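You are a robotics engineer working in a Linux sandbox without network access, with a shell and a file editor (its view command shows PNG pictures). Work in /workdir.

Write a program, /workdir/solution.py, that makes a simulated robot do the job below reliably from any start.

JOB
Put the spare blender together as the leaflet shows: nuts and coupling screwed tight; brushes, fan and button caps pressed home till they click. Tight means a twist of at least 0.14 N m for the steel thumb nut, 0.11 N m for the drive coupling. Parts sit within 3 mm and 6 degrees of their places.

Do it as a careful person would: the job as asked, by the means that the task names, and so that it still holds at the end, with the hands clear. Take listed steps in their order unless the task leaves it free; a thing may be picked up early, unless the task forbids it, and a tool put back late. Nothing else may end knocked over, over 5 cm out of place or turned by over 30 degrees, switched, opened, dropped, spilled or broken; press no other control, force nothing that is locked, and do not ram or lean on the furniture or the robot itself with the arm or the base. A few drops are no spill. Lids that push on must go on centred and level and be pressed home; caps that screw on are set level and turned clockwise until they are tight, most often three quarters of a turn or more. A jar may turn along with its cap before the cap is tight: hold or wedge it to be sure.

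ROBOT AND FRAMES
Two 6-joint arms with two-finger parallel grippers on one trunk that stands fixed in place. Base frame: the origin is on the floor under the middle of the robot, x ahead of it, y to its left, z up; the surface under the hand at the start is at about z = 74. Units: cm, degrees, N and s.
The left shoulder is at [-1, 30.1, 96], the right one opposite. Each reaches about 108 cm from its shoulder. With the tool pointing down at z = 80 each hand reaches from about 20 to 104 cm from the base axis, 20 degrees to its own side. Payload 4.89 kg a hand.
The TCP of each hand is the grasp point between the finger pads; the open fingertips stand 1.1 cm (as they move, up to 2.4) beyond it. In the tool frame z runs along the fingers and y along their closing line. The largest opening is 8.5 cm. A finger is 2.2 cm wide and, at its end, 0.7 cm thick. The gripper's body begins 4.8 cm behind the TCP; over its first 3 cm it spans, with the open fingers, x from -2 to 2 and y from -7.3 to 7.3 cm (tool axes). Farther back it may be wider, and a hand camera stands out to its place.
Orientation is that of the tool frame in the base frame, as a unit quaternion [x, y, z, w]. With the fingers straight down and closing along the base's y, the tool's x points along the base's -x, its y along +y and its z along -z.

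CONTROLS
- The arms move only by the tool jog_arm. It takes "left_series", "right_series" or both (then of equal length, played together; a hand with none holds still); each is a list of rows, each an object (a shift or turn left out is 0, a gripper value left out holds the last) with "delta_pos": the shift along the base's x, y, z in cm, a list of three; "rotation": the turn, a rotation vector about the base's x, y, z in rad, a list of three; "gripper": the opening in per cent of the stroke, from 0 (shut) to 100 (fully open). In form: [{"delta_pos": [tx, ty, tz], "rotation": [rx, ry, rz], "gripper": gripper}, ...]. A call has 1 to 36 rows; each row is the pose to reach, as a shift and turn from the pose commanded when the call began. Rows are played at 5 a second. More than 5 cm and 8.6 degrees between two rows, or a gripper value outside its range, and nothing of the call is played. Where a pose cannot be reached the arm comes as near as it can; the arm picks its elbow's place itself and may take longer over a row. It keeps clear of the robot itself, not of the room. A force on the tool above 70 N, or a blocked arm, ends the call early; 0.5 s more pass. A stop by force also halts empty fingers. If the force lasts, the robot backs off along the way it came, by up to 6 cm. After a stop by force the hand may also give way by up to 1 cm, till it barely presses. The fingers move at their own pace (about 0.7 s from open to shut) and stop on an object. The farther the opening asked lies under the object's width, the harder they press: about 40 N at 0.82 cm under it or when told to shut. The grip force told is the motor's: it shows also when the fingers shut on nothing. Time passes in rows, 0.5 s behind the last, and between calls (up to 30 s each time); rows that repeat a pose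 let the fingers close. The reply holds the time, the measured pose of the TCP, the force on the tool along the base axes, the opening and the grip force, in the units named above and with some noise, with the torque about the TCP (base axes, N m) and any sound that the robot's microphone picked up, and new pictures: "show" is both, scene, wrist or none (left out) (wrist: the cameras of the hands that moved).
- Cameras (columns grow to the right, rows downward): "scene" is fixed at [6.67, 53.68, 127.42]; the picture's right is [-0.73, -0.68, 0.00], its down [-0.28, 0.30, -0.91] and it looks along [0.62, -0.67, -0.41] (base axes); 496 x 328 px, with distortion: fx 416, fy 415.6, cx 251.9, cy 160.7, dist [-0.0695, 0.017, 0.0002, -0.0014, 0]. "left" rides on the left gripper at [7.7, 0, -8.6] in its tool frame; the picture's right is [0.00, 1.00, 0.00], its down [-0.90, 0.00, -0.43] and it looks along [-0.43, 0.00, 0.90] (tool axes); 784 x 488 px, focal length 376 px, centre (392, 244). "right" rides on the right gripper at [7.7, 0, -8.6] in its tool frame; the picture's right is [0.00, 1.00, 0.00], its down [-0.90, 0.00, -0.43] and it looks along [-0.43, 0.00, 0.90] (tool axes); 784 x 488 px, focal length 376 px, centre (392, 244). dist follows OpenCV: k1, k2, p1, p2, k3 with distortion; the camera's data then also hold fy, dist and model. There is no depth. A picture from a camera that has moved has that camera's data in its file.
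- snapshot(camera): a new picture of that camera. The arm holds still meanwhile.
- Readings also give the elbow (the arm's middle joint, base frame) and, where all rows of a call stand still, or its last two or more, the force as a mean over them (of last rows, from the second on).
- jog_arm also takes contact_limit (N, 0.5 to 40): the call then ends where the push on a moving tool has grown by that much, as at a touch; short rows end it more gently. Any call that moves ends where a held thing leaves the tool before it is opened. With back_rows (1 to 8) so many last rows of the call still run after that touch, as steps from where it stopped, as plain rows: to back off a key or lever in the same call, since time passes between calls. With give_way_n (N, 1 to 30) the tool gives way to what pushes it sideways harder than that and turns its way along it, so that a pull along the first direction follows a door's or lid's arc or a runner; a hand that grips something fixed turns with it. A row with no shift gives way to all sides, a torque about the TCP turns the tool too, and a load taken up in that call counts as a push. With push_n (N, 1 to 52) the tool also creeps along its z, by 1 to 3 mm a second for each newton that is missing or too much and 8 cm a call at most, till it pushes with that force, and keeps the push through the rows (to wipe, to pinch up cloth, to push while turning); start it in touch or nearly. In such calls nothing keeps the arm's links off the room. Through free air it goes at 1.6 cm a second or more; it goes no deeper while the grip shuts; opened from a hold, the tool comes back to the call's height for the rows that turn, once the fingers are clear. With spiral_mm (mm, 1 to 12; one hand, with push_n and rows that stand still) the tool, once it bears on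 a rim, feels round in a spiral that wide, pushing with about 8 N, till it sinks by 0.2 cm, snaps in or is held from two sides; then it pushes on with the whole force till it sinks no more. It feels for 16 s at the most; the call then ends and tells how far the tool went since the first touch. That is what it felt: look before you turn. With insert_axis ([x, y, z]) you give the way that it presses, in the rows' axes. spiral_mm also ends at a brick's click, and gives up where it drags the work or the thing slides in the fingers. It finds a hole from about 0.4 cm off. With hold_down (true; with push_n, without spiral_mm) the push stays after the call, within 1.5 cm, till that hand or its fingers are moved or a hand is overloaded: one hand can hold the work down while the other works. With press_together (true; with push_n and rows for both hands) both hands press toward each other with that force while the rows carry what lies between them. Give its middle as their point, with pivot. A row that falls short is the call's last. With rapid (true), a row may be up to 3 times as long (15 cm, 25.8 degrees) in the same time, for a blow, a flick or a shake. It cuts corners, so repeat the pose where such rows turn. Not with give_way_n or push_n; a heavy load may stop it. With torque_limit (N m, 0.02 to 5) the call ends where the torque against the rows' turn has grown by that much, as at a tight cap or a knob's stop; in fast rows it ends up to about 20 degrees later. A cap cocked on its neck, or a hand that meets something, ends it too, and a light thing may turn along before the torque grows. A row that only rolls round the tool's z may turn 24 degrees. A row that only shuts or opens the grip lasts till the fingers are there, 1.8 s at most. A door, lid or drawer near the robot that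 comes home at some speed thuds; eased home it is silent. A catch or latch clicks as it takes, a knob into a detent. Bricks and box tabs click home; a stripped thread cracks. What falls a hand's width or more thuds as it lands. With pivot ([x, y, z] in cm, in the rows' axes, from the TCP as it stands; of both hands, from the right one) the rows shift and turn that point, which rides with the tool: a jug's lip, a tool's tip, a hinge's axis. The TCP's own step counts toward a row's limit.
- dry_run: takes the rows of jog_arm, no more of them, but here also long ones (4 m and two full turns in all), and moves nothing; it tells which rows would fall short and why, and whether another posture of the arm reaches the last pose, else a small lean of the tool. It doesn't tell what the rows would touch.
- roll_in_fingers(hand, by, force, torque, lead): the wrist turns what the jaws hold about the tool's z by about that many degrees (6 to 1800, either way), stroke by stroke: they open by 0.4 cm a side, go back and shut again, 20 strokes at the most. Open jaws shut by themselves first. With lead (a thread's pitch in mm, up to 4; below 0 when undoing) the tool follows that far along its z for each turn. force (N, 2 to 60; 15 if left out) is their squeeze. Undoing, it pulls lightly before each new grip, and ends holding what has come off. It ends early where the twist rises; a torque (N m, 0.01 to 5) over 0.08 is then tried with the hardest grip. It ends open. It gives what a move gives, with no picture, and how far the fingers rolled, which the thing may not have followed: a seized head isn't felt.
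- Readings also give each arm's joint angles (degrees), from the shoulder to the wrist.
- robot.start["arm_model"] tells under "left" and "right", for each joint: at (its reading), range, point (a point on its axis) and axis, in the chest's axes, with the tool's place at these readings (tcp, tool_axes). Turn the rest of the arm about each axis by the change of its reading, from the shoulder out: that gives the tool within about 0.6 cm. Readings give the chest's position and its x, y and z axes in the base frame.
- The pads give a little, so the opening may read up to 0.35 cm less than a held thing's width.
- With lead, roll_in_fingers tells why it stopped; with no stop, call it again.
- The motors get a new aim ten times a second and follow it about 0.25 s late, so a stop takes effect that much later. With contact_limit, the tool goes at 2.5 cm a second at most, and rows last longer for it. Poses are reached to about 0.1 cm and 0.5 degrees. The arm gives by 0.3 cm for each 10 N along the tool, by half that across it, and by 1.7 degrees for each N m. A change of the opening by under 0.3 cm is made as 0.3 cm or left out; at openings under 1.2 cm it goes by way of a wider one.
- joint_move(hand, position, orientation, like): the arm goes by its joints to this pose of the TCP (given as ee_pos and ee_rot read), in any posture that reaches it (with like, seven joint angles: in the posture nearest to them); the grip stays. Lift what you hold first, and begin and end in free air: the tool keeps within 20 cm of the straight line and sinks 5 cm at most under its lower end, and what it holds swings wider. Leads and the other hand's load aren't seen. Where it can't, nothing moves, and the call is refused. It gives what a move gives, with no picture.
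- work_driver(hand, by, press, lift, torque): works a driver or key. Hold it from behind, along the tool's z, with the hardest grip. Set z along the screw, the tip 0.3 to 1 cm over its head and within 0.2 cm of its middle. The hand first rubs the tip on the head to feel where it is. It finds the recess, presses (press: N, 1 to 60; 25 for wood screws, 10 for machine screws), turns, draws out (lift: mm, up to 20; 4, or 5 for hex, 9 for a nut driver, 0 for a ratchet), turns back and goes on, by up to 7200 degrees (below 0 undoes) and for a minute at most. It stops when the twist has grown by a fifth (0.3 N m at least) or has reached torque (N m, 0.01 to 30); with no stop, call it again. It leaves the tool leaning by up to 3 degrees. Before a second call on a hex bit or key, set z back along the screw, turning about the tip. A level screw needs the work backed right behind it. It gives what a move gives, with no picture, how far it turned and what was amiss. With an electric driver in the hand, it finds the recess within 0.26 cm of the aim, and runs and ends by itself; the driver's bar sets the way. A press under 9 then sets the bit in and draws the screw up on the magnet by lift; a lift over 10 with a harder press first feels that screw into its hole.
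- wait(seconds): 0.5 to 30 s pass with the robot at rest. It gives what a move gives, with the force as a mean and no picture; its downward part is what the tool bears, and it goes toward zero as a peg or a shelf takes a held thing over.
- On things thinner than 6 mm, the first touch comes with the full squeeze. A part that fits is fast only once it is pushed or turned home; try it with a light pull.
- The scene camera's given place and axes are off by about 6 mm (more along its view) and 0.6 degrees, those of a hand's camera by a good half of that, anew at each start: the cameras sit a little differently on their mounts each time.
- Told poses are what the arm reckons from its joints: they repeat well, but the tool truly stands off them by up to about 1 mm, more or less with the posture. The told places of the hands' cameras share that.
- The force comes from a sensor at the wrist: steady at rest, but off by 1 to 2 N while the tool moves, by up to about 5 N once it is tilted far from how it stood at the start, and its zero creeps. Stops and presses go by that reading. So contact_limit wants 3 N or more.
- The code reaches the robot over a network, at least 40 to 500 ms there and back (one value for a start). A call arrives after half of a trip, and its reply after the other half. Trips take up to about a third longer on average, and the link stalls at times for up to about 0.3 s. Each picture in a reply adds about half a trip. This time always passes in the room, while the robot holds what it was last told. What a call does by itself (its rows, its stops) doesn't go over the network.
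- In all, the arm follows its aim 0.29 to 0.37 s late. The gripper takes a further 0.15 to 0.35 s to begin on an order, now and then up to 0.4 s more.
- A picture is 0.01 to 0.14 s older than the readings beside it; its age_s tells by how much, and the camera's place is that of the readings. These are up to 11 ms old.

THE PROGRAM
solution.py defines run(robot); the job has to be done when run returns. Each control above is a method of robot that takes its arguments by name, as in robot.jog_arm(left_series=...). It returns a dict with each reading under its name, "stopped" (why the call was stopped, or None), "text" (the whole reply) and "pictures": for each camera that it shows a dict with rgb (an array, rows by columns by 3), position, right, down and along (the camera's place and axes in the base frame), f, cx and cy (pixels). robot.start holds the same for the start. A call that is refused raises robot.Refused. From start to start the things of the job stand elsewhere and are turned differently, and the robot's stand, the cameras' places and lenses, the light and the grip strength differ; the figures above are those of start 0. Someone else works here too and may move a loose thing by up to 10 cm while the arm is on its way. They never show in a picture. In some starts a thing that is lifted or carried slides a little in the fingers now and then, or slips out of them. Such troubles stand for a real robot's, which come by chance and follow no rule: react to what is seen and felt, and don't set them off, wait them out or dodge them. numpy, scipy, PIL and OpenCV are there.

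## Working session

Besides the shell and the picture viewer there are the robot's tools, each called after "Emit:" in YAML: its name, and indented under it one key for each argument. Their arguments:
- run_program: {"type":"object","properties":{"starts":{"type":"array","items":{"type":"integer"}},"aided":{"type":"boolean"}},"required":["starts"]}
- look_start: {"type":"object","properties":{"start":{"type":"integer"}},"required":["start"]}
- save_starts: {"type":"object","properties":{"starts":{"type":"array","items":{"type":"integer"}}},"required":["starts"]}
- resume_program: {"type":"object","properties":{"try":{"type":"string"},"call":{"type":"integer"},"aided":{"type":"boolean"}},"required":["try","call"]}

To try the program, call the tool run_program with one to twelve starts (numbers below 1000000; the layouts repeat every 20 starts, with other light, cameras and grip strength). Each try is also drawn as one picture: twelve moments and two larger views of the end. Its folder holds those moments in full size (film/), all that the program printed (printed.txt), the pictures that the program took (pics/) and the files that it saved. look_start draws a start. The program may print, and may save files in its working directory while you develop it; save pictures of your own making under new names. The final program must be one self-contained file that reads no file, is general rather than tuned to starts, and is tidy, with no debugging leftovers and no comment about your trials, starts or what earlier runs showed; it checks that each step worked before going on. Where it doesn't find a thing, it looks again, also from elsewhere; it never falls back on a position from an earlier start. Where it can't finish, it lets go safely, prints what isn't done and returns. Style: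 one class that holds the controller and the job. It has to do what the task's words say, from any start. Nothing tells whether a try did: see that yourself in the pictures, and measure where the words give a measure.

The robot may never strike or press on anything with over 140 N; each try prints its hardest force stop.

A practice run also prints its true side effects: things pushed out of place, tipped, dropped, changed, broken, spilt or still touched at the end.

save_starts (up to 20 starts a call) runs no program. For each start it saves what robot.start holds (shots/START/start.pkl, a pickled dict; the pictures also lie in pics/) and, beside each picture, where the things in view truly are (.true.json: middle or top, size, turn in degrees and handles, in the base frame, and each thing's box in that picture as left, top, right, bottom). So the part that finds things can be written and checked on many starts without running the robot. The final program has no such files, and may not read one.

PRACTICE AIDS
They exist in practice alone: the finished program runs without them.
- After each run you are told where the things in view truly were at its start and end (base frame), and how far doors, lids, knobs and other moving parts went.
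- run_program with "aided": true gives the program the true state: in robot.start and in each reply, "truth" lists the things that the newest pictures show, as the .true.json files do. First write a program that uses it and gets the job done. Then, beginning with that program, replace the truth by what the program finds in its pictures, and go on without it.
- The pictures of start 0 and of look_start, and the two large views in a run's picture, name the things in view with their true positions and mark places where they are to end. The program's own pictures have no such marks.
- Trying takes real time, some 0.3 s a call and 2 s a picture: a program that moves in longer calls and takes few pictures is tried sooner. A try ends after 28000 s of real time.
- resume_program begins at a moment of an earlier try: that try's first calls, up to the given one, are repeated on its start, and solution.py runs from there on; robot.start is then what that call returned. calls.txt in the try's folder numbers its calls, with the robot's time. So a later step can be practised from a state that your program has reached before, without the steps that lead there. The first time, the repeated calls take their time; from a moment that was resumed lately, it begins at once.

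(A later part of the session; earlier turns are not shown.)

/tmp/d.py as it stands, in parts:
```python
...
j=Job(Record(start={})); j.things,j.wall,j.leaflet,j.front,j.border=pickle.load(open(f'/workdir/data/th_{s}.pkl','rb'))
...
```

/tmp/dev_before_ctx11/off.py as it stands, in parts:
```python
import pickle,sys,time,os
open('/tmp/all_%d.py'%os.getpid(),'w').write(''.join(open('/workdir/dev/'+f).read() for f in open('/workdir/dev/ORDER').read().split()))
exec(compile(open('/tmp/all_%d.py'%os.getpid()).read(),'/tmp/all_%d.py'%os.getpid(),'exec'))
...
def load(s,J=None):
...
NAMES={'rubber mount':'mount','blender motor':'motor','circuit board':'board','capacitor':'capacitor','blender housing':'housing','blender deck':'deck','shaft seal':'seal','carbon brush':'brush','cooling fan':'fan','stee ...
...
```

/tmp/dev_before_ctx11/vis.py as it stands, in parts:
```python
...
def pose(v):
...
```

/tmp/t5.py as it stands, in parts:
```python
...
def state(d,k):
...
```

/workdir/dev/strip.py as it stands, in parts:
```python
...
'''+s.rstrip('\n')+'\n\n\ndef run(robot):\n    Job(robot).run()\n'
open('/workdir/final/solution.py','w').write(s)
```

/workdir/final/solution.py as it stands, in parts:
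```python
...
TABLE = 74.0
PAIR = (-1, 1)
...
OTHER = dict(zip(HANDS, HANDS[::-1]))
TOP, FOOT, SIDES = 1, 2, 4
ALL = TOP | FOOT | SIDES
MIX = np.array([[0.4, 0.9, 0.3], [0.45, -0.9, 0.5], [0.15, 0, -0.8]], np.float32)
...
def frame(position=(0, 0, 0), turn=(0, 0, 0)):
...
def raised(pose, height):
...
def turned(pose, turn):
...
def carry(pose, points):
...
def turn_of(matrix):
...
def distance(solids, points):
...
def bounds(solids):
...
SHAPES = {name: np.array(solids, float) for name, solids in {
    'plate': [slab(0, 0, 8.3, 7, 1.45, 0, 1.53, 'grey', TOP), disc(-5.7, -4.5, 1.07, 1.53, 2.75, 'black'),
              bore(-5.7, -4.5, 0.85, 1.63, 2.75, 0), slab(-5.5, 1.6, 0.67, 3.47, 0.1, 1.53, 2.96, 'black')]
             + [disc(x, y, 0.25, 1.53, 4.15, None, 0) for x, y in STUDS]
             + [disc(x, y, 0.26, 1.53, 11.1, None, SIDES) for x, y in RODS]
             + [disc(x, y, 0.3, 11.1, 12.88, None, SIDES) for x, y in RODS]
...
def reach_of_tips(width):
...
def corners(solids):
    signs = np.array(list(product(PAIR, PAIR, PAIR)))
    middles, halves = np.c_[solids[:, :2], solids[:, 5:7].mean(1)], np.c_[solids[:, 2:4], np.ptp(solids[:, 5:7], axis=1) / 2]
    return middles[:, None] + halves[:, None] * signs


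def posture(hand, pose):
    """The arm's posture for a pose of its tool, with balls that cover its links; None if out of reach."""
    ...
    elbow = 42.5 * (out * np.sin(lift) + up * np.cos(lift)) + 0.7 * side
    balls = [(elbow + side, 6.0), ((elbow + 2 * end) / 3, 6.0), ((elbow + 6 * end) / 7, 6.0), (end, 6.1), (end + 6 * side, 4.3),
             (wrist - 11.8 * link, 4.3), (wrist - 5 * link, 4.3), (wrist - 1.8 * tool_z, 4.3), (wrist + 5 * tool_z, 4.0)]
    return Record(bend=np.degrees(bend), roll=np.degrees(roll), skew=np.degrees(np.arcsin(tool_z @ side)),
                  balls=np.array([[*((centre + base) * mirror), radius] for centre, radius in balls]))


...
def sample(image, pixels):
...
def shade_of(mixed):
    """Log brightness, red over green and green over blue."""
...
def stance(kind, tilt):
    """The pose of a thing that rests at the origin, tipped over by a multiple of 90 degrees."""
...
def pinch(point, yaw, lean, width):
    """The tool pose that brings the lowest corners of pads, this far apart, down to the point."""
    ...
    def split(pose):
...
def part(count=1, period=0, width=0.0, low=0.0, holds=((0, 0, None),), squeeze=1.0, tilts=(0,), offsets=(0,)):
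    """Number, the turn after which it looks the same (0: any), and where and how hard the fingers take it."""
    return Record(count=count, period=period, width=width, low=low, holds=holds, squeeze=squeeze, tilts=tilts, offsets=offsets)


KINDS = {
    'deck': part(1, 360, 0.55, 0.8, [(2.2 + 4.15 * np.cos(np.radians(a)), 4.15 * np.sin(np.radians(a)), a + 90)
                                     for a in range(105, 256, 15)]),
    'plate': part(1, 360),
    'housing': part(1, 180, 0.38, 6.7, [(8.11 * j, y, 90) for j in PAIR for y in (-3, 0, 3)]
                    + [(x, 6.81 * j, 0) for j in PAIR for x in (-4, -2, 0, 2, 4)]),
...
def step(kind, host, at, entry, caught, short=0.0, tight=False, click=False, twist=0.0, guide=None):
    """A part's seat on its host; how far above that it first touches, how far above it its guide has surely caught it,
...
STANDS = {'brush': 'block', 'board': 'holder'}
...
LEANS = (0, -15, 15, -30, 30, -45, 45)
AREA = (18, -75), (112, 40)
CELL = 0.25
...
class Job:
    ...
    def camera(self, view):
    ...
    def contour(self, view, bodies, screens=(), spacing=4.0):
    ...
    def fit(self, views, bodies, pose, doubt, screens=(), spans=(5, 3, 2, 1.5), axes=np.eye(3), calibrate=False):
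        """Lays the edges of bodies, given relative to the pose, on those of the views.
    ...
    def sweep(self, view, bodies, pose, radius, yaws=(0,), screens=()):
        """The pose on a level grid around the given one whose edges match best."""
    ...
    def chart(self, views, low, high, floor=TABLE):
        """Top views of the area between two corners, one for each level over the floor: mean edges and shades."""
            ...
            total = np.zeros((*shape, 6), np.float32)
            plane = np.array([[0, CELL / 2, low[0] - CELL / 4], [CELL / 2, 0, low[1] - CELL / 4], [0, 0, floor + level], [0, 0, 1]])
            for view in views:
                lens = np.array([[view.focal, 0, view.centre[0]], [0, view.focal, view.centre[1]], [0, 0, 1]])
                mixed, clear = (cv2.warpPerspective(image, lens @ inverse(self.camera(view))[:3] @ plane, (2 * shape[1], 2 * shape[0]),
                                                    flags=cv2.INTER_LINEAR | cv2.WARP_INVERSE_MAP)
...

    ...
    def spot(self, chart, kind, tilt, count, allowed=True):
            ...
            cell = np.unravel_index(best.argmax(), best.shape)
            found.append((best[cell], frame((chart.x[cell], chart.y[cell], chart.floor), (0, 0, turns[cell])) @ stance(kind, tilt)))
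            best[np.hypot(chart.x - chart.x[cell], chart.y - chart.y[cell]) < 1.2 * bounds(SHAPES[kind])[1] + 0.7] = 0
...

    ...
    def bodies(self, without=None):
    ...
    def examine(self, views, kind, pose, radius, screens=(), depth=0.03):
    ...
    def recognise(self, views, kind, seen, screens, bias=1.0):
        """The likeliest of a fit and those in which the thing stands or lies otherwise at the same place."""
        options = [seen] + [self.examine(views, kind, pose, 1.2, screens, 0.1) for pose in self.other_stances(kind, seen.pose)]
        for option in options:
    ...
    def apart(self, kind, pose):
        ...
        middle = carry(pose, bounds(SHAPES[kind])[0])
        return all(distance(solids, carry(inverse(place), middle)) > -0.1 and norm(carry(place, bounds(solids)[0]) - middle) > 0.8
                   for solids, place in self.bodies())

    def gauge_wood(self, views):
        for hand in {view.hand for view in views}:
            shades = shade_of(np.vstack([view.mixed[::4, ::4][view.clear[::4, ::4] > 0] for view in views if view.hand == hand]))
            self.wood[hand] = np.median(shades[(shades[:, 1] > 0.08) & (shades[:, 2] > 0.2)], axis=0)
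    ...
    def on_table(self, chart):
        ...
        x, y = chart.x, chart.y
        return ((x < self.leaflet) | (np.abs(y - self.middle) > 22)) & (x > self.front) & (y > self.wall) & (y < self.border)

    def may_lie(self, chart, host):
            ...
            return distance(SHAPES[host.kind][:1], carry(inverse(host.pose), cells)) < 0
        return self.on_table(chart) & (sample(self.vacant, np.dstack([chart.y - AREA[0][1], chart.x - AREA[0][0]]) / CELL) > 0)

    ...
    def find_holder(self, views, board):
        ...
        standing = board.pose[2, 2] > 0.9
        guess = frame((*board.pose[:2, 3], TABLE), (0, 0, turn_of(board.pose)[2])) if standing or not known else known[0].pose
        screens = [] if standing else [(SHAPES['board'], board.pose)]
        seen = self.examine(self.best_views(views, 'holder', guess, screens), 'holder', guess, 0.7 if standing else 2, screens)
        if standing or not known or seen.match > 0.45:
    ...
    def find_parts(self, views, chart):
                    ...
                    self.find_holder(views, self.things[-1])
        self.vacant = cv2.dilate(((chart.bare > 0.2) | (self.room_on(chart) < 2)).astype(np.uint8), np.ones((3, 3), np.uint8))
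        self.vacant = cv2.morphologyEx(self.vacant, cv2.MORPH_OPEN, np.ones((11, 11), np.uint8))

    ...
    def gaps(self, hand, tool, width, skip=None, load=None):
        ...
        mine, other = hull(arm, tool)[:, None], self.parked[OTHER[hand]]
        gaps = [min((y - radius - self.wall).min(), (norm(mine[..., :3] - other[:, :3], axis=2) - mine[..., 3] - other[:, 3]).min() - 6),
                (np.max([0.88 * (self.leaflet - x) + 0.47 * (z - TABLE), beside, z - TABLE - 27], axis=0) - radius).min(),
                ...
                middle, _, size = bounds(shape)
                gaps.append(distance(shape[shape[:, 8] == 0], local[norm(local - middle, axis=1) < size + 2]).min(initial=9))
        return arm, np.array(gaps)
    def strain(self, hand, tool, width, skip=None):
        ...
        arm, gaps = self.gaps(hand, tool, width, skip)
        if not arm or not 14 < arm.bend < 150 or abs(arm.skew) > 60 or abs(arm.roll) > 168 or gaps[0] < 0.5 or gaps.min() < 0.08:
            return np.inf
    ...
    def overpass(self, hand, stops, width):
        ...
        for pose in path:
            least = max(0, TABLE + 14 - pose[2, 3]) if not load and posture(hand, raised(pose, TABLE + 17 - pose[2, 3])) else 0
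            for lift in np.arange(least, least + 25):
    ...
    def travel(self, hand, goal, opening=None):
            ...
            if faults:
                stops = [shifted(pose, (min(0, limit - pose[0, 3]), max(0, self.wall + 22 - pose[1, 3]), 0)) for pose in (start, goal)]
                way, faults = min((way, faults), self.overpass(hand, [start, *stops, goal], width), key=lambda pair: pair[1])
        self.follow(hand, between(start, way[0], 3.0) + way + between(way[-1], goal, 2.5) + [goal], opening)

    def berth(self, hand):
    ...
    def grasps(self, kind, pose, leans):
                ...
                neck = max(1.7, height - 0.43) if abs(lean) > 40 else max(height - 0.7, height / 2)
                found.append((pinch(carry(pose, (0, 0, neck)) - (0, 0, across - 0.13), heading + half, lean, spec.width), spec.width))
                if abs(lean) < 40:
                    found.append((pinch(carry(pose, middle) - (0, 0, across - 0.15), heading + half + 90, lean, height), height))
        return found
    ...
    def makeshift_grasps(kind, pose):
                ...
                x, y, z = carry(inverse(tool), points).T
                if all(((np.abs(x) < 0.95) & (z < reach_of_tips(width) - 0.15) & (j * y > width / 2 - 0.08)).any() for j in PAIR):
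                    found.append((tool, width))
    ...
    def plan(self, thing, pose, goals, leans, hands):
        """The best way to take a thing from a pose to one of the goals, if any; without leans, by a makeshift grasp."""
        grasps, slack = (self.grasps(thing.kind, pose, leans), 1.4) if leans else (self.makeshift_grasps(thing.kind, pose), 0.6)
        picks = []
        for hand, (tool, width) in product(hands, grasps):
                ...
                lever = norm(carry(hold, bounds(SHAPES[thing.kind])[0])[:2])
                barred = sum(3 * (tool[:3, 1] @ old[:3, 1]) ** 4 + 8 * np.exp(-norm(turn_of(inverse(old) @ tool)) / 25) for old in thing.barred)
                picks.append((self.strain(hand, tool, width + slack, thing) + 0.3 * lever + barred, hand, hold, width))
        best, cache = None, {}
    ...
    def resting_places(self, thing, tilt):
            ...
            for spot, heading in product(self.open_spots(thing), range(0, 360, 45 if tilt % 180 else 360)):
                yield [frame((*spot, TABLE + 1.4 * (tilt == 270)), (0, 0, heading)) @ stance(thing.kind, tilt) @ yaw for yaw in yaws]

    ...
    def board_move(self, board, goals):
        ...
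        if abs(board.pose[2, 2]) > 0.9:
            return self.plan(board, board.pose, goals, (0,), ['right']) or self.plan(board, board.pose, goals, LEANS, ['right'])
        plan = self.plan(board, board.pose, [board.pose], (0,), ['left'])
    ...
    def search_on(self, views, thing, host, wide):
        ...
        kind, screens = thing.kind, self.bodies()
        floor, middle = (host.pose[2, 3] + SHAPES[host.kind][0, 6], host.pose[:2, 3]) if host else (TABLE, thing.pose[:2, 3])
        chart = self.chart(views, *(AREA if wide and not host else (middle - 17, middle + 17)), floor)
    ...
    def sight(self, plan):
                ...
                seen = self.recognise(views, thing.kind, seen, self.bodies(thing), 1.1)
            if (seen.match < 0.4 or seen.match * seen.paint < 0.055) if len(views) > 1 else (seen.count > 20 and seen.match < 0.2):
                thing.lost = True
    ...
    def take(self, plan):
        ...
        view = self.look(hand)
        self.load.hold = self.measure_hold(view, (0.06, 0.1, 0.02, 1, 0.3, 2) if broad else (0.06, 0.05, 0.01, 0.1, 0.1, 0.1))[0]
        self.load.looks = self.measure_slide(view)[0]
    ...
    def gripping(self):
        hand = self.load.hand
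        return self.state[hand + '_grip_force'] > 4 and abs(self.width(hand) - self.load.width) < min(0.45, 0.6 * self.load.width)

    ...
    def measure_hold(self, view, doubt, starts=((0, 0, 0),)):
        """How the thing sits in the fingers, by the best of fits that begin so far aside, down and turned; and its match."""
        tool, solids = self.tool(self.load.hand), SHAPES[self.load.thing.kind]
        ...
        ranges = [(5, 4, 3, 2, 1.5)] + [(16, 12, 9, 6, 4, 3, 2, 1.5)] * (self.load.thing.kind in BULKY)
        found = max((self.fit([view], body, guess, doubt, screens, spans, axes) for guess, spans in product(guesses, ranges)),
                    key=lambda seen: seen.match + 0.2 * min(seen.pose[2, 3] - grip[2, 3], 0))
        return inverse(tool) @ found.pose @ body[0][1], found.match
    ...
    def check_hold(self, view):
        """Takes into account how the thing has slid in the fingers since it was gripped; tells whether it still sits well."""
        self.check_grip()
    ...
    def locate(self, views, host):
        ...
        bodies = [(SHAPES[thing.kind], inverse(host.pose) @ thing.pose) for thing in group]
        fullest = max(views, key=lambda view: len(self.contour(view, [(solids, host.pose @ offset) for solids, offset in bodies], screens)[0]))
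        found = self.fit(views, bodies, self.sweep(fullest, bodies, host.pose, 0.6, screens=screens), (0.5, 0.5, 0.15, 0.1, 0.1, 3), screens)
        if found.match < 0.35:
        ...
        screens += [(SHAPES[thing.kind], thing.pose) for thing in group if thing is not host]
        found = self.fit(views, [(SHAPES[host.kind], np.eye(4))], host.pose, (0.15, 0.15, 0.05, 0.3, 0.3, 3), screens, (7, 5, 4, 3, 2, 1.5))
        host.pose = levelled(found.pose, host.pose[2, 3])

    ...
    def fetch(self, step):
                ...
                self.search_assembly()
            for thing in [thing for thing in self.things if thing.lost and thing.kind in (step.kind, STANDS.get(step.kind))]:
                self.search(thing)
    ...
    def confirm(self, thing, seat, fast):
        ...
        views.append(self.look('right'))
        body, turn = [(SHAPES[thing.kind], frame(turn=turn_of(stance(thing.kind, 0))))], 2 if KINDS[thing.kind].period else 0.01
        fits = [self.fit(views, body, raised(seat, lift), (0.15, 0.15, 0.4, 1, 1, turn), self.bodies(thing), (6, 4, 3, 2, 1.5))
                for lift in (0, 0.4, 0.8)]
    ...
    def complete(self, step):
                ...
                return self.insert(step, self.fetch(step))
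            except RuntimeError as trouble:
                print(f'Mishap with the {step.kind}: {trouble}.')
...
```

```bash
cd /workdir && cat > /tmp/wrap.py <<'E'
s=open('/workdir/final/solution.py').read()
def sub(a,b):
    global s
    assert s.count(a)==1,(s.count(a),a); s=s.replace(a,b)
sub("    middles, halves = np.c_[solids[:, :2], solids[:, 5:7].mean(1)], np.c_[solids[:, 2:4], np.ptp(solids[:, 5:7], axis=1) / 2]",
    "    middles = np.c_[solids[:, :2], solids[:, 5:7].mean(1)]\n    halves = np.c_[solids[:, 2:4], np.ptp(solids[:, 5:7], axis=1) / 2]")
sub("(end, 6.1), (end + 6 * side, 4.3),\n             (wrist - 11.8 * link, 4.3), (wrist - 5 * link, 4.3), (wrist - 1.8 * tool_z, 4.3), (wrist + 5 * tool_z, 4.0)]",
    "(end, 6.1),\n             (end + 6 * side, 4.3), (wrist - 11.8 * link, 4.3), (wrist - 5 * link, 4.3),\n             (wrist - 1.8 * tool_z, 4.3), (wrist + 5 * tool_z, 4.0)]")
sub("holds=holds, squeeze=squeeze, tilts=tilts, offsets=offsets)","holds=holds, squeeze=squeeze, tilts=tilts,\n                  offsets=offsets)")
sub("[CELL / 2, 0, low[1] - CELL / 4], [0, 0, floor + level], [0, 0, 1]])","[CELL / 2, 0, low[1] - CELL / 4],\n                              [0, 0, floor + level], [0, 0, 1]])")
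sub("                mixed, clear = (cv2.warpPerspective(image, lens @ inverse(self.camera(view))[:3] @ plane, (2 * shape[1], 2 * shape[0]),",
    "                warp = lens @ inverse(self.camera(view))[:3] @ plane\n                mixed, clear = (cv2.warpPerspective(image, warp, (2 * shape[1], 2 * shape[0]),")
sub("            found.append((best[cell], frame((chart.x[cell], chart.y[cell], chart.floor), (0, 0, turns[cell])) @ stance(kind, tilt)))",
    "            place = frame((chart.x[cell], chart.y[cell], chart.floor), (0, 0, turns[cell]))\n            found.append((best[cell], place @ stance(kind, tilt)))")
sub("        options = [seen] + [self.examine(views, kind, pose, 1.2, screens, 0.1) for pose in self.other_stances(kind, seen.pose)]",
    "        others = self.other_stances(kind, seen.pose)\n        options = [seen] + [self.examine(views, kind, pose, 1.2, screens, 0.1) for pose in others]")
sub("middle)) > -0.1 and norm(carry(place, bounds(solids)[0]) - middle) > 0.8\n                   for solids, place in self.bodies())",
    "middle)) > -0.1\n                   and norm(carry(place, bounds(solids)[0]) - middle) > 0.8 for solids, place in self.bodies())")
sub("            shades = shade_of(np.vstack([view.mixed[::4, ::4][view.clear[::4, ::4] > 0] for view in views if view.hand == hand]))",
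    "            pixels = [view.mixed[::4, ::4][view.clear[::4, ::4] > 0] for view in views if view.hand == hand]\n            shades = shade_of(np.vstack(pixels))")
sub("        return ((x < self.leaflet) | (np.abs(y - self.middle) > 22)) & (x > self.front) & (y > self.wall) & (y < self.border)",
    "        off_leaflet = (x < self.leaflet) | (np.abs(y - self.middle) > 22)\n        return off_leaflet & (x > self.front) & (y > self.wall) & (y < self.border)")
sub("        return self.on_table(chart) & (sample(self.vacant, np.dstack([chart.y - AREA[0][1], chart.x - AREA[0][0]]) / CELL) > 0)",
    "        cells = np.dstack([chart.y - AREA[0][1], chart.x - AREA[0][0]]) / CELL\n        return self.on_table(chart) & (sample(self.vacant, cells) > 0)")
sub("        guess = frame((*board.pose[:2, 3], TABLE), (0, 0, turn_of(board.pose)[2])) if standing or not known else known[0].pose",
    "        under = frame((*board.pose[:2, 3], TABLE), (0, 0, turn_of(board.pose)[2]))\n        guess = under if standing or not known else known[0].pose")
sub("        seen = self.examine(self.best_views(views, 'holder', guess, screens), 'holder', guess, 0.7 if standing else 2, screens)",
    "        views = self.best_views(views, 'holder', guess, screens)\n        seen = self.examine(views, 'holder', guess, 0.7 if standing else 2, screens)")
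sub("""        self.vacant = cv2.dilate(((chart.bare > 0.2) | (self.room_on(chart) < 2)).astype(np.uint8), np.ones((3, 3), np.uint8))
        self.vacant = cv2.morphologyEx(self.vacant, cv2.MORPH_OPEN,""","""        vacant = ((chart.bare > 0.2) | (self.room_on(chart) < 2)).astype(np.uint8)
        vacant = cv2.dilate(vacant, np.ones((3, 3), np.uint8))
        self.vacant = cv2.morphologyEx(vacant, cv2.MORPH_OPEN,""")
sub("        gaps = [min((y - radius - self.wall).min(), (norm(mine[..., :3] - other[:, :3], axis=2) - mine[..., 3] - other[:, 3]).min() - 6),",
    "        to_other = (norm(mine[..., :3] - other[:, :3], axis=2) - mine[..., 3] - other[:, 3]).min() - 6\n        gaps = [min((y - radius - self.wall).min(), to_other),")
sub("                gaps.append(distance(shape[shape[:, 8] == 0], local[norm(local - middle, axis=1) < size + 2]).min(initial=9))",
    "                near = norm(local - middle, axis=1) < size + 2\n                gaps.append(distance(shape[shape[:, 8] == 0], local[near]).min(initial=9))")
sub("        if not arm or not 14 < arm.bend < 150 or abs(arm.skew) > 60 or abs(arm.roll) > 168 or gaps[0] < 0.5 or gaps.min() < 0.08:",
    "        reached = arm and 14 < arm.bend < 150 and abs(arm.skew) <= 60 and abs(arm.roll) <= 168\n        if not reached or gaps[0] < 0.5 or gaps.min() < 0.08:")
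sub("            least = max(0, TABLE + 14 - pose[2, 3]) if not load and posture(hand, raised(pose, TABLE + 17 - pose[2, 3])) else 0",
    "            high = not load and posture(hand, raised(pose, TABLE + 17 - pose[2, 3]))\n            least = max(0, TABLE + 14 - pose[2, 3]) if high else 0")
sub("max(0, self.wall + 22 - pose[1, 3]), 0)) for pose in (start, goal)]\n                way, faults = min((way, faults), self.overpass(hand, [start, *stops, goal], width), key=lambda pair: pair[1])",
    "max(0, self.wall + 22 - pose[1, 3]), 0))\n                         for pose in (start, goal)]\n                detour = self.overpass(hand, [start, *stops, goal], width)\n                way, faults = min((way, faults), detour, key=lambda pair: pair[1])")
sub("                found.append((pinch(carry(pose, (0, 0, neck)) - (0, 0, across - 0.13), heading + half, lean, spec.width), spec.width))",
    "                point = carry(pose, (0, 0, neck)) - (0, 0, across - 0.13)\n                found.append((pinch(point, heading + half, lean, spec.width), spec.width))")
sub("                    found.append((pinch(carry(pose, middle) - (0, 0, across - 0.15), heading + half + 90, lean, height), height))",
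    "                    point = carry(pose, middle) - (0, 0, across - 0.15)\n                    found.append((pinch(point, heading + half + 90, lean, height), height))")
sub("                if all(((np.abs(x) < 0.95) & (z < reach_of_tips(width) - 0.15) & (j * y > width / 2 - 0.08)).any() for j in PAIR):",
    "                between_pads = (np.abs(x) < 0.95) & (z < reach_of_tips(width) - 0.15)\n                if all((j * y[between_pads] > width / 2 - 0.08).any() for j in PAIR):")
sub("        grasps, slack = (self.grasps(thing.kind, pose, leans), 1.4) if leans else (self.makeshift_grasps(thing.kind, pose), 0.6)\n        picks = []",
    "        grasps = self.grasps(thing.kind, pose, leans) if leans else self.makeshift_grasps(thing.kind, pose)\n        slack, picks = 1.4 if leans else 0.6, []")
sub("/ 25) for old in thing.barred)","/ 25)\n                             for old in thing.barred)")
sub("                yield [frame((*spot, TABLE + 1.4 * (tilt == 270)), (0, 0, heading)) @ stance(thing.kind, tilt) @ yaw for yaw in yaws]",
    "                place = frame((*spot, TABLE + 1.4 * (tilt == 270)), (0, 0, heading)) @ stance(thing.kind, tilt)\n                yield [place @ yaw for yaw in yaws]")
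sub("            return self.plan(board, board.pose, goals, (0,), ['right']) or self.plan(board, board.pose, goals, LEANS, ['right'])",
    "            return (self.plan(board, board.pose, goals, (0,), ['right'])\n                    or self.plan(board, board.pose, goals, LEANS, ['right']))")
sub("        floor, middle = (host.pose[2, 3] + SHAPES[host.kind][0, 6], host.pose[:2, 3]) if host else (TABLE, thing.pose[:2, 3])",
    "        floor, middle = host.pose[2, 3] + SHAPES[host.kind][0, 6] if host else TABLE, (host or thing).pose[:2, 3]")
sub("            if (seen.match < 0.4 or seen.match * seen.paint < 0.055) if len(views) > 1 else (seen.count > 20 and seen.match < 0.2):",
    "            doubtful, absent = seen.match < 0.4 or seen.match * seen.paint < 0.055, seen.count > 20 and seen.match < 0.2\n            if doubtful if len(views) > 1 else absent:")
sub("        self.load.hold = self.measure_hold(view, (0.06, 0.1, 0.02, 1, 0.3, 2) if broad else (0.06, 0.05, 0.01, 0.1, 0.1, 0.1))[0]",
    "        doubt = (0.06, 0.1, 0.02, 1, 0.3, 2) if broad else (0.06, 0.05, 0.01, 0.1, 0.1, 0.1)\n        self.load.hold = self.measure_hold(view, doubt)[0]")
sub("""        hand = self.load.hand
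        return self.state[hand + '_grip_force'] > 4 and abs(self.width(hand) - self.load.width) < min(0.45, 0.6 * self.load.width)""",
    """        hand, width = self.load.hand, self.load.width
        return self.state[hand + '_grip_force'] > 4 and abs(self.width(hand) - width) < min(0.45, 0.6 * width)""")
sub("How the thing sits in the fingers, by the best of fits that begin so far aside, down and turned; and its match.","How the thing sits in the fingers, and its match: the best of fits that begin so far aside, down and turned.")
sub("""        found = max((self.fit([view], body, guess, doubt, screens, spans, axes) for guess, spans in product(guesses, ranges)),
                    key=lambda seen:""","""        fits = [self.fit([view], body, guess, doubt, screens, spans, axes) for guess, spans in product(guesses, ranges)]
        found = max(fits, key=lambda seen:""")
sub("Takes into account how the thing has slid in the fingers since it was gripped; tells whether it still sits well.","Allows for how the thing has slid in the fingers since it was gripped; tells whether it still sits well.")
sub("""        fullest = max(views, key=lambda view: len(self.contour(view, [(solids, host.pose @ offset) for solids, offset in bodies], screens)[0]))
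        found = self.fit(views, bodies, self.sweep(fullest, bodies, host.pose, 0.6, screens=screens), (0.5, 0.5, 0.15, 0.1, 0.1, 3), screens)""",
"""        placed = [(SHAPES[thing.kind], thing.pose) for thing in group]
        fullest = max(views, key=lambda view: len(self.contour(view, placed, screens)[0]))
        guess = self.sweep(fullest, bodies, host.pose, 0.6, screens=screens)
        found = self.fit(views, bodies, guess, (0.5, 0.5, 0.15, 0.1, 0.1, 3), screens)""")
sub("(0.15, 0.15, 0.05, 0.3, 0.3, 3), screens, (7, 5, 4, 3, 2, 1.5))","(0.15, 0.15, 0.05, 0.3, 0.3, 3), screens,\n                         (7, 5, 4, 3, 2, 1.5))")
sub("            for thing in [thing for thing in self.things if thing.lost and thing.kind in (step.kind, STANDS.get(step.kind))]:",
    "            needed = step.kind, STANDS.get(step.kind)\n            for thing in [thing for thing in self.things if thing.lost and thing.kind in needed]:")
sub("""        body, turn = [(SHAPES[thing.kind], frame(turn=turn_of(stance(thing.kind, 0))))], 2 if KINDS[thing.kind].period else 0.01
        fits = [self.fit(views, body, raised(seat, lift), (0.15, 0.15, 0.4, 1, 1, turn), self.bodies(thing), (6, 4, 3, 2, 1.5))""",
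"""        body = [(SHAPES[thing.kind], frame(turn=turn_of(stance(thing.kind, 0))))]
        doubt = 0.15, 0.15, 0.4, 1, 1, 2 if KINDS[thing.kind].period else 0.01
        fits = [self.fit(views, body, raised(seat, lift), doubt, self.bodies(thing), (6, 4, 3, 2, 1.5))""")
s=s.replace("except RuntimeError as trouble:","except MISHAPS as trouble:")
sub("TOP, FOOT, SIDES = 1, 2, 4\n","MISHAPS = RuntimeError, ValueError, IndexError\nTOP, FOOT, SIDES = 1, 2, 4\n")
open('/workdir/final/solution.py','w').write(s)
E
python3 /tmp/wrap.py && python3 - <<'E'
import symtable,builtins,ast
s=open('/workdir/final/solution.py').read(); t=symtable.symtable(s,'s','exec'); g={x.get_name() for x in t.get_symbols() if x.is_assigned() or x.is_imported() or x.is_namespace()}
def walk(t):
    for x in t.get_symbols():
        if x.is_global() and x.get_name() not in g and not hasattr(builtins,x.get_name()): print('undefined',t.get_name(),x.get_name())
        if t.get_type()=='function' and x.is_local() and not x.is_referenced() and not any(x.get_name() in [y.get_name() for y in c.get_symbols()] for c in t.get_children()) and x.get_name() not in('_','self','.0'): print('unused',t.get_name(),x.get_name())
    for c in t.get_children(): walk(c)
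walk(t)
print(max(map(len,s.split('\n'))),len(s.split('\n')))
E
sed -e "s#''.join(open('/workdir/dev/'+f).read() for f in open('/workdir/dev/ORDER').read().split())#open('/workdir/final/solution.py').read()#" dev/off.py > dev/offf.py
cat > /tmp/sv2.py <<'E'
exec(open('/workdir/dev/offf.py').read())
for s in map(int,sys.argv[1:]):
    t0=time.time(); j,vs,truth=load(s); ch=j.chart(vs,*AREA); ok=j.find_plate(vs,ch); j.find_parts(vs,ch); err=[]
    for t in truth:
        k=NAMES.get(t['name'])
        if k:
            d=min((norm(carry(x.pose,bounds(SHAPES[k])[0])[:2]-t['centre'][:2]) for x in j.things if x.kind==k),default=99)
            if d>.6: err.append((k,round(d,1)))
    print(s,ok,len(j.things),'err',err,'%.0fs'%(time.time()-t0),flush=True)
E
ls data | grep sv_ | tr '\n' ' '; (timeout 100 python3 /tmp/sv2.py 1 3 5 7 9 & timeout 100 python3 /tmp/sv2.py 10 12 14 16 18; wait); cp final/solution.py solution.py
```

```text
unused skin at
unused fit screens
unused fit placed
unused bodies without
unused best_views kind
unused best_views pose
unused best_views screens
unused other_stances foot
unused follow start
unused travel limit
unused resting_places place
unused room_at without
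unused rescue foot
unused look_around place
unused search_on screens
unused search small
unused side_view point
unused side_view covered
unused measure_hold doubt
unused measure_hold screens
unused measure_hold axes
unused fetch needed
unused fetch seat
unused confirm body
unused confirm doubt
124 1697
sv_0.pkl sv_1.pkl sv_10.pkl sv_11.pkl sv_12.pkl sv_13.pkl sv_14.pkl sv_15.pkl sv_16.pkl sv_17.pkl sv_18.pkl sv_19.pkl sv_2.pkl sv_3.pkl sv_4.pkl sv_5.pkl sv_6.pkl sv_7.pkl sv_8.pkl sv_9.pkl 1 True 23 err [('board', np.float64(0.8))] 11s
10 True 23 err [('board', np.float64(0.8))] 12s
3 True 23 err [('board', np.float64(0.8))] 11s
12 True 23 err [] 11s
5 True 23 err [('board', np.float64(1.0)), ('deck', np.float64(0.8)), ('nut', np.float64(0.9)), ('nut', np.float64(0.9))] 11s
14 True 23 err [('board', np.float64(0.8))] 11s
7 True 23 err [('board', np.float64(0.6))] 11s
16 True 23 err [('mount', np.float64(0.8)), ('mount', np.float64(0.8)), ('mount', np.float64(0.8)), ('seal', np.float64(1.0)), ('brush', np.float64(0.6)), ('brush', np.float64(0.7)), ('fan', np.float64(0.8)), ('coupling', np.float64(0.7))] 11s
9 True 23 err [('mount', np.float64(0.7)), ('mount', np.float64(0.7)), ('mount', np.float64(0.8)), ('mount', np.float64(0.8)), ('motor', np.float64(0.6)), ('board', np.float64(1.3)), ('capacitor', np.float64(0.7)), ('housing', np.float64(0.8)), ('deck', np.float64(0.7)), ('seal', np.float64(0.8)), ('brush', np.float64(0.7)), ('brush', np.float64(0.8)), ('fan', np.float64(0.7)), ('nut', np.float64(0.6)), ('nut', np.float64(0.7)), ('coupling', np.float64(0.8))] 11s
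18 True 23 err [('board', np.float64(0.9))] 11s
```

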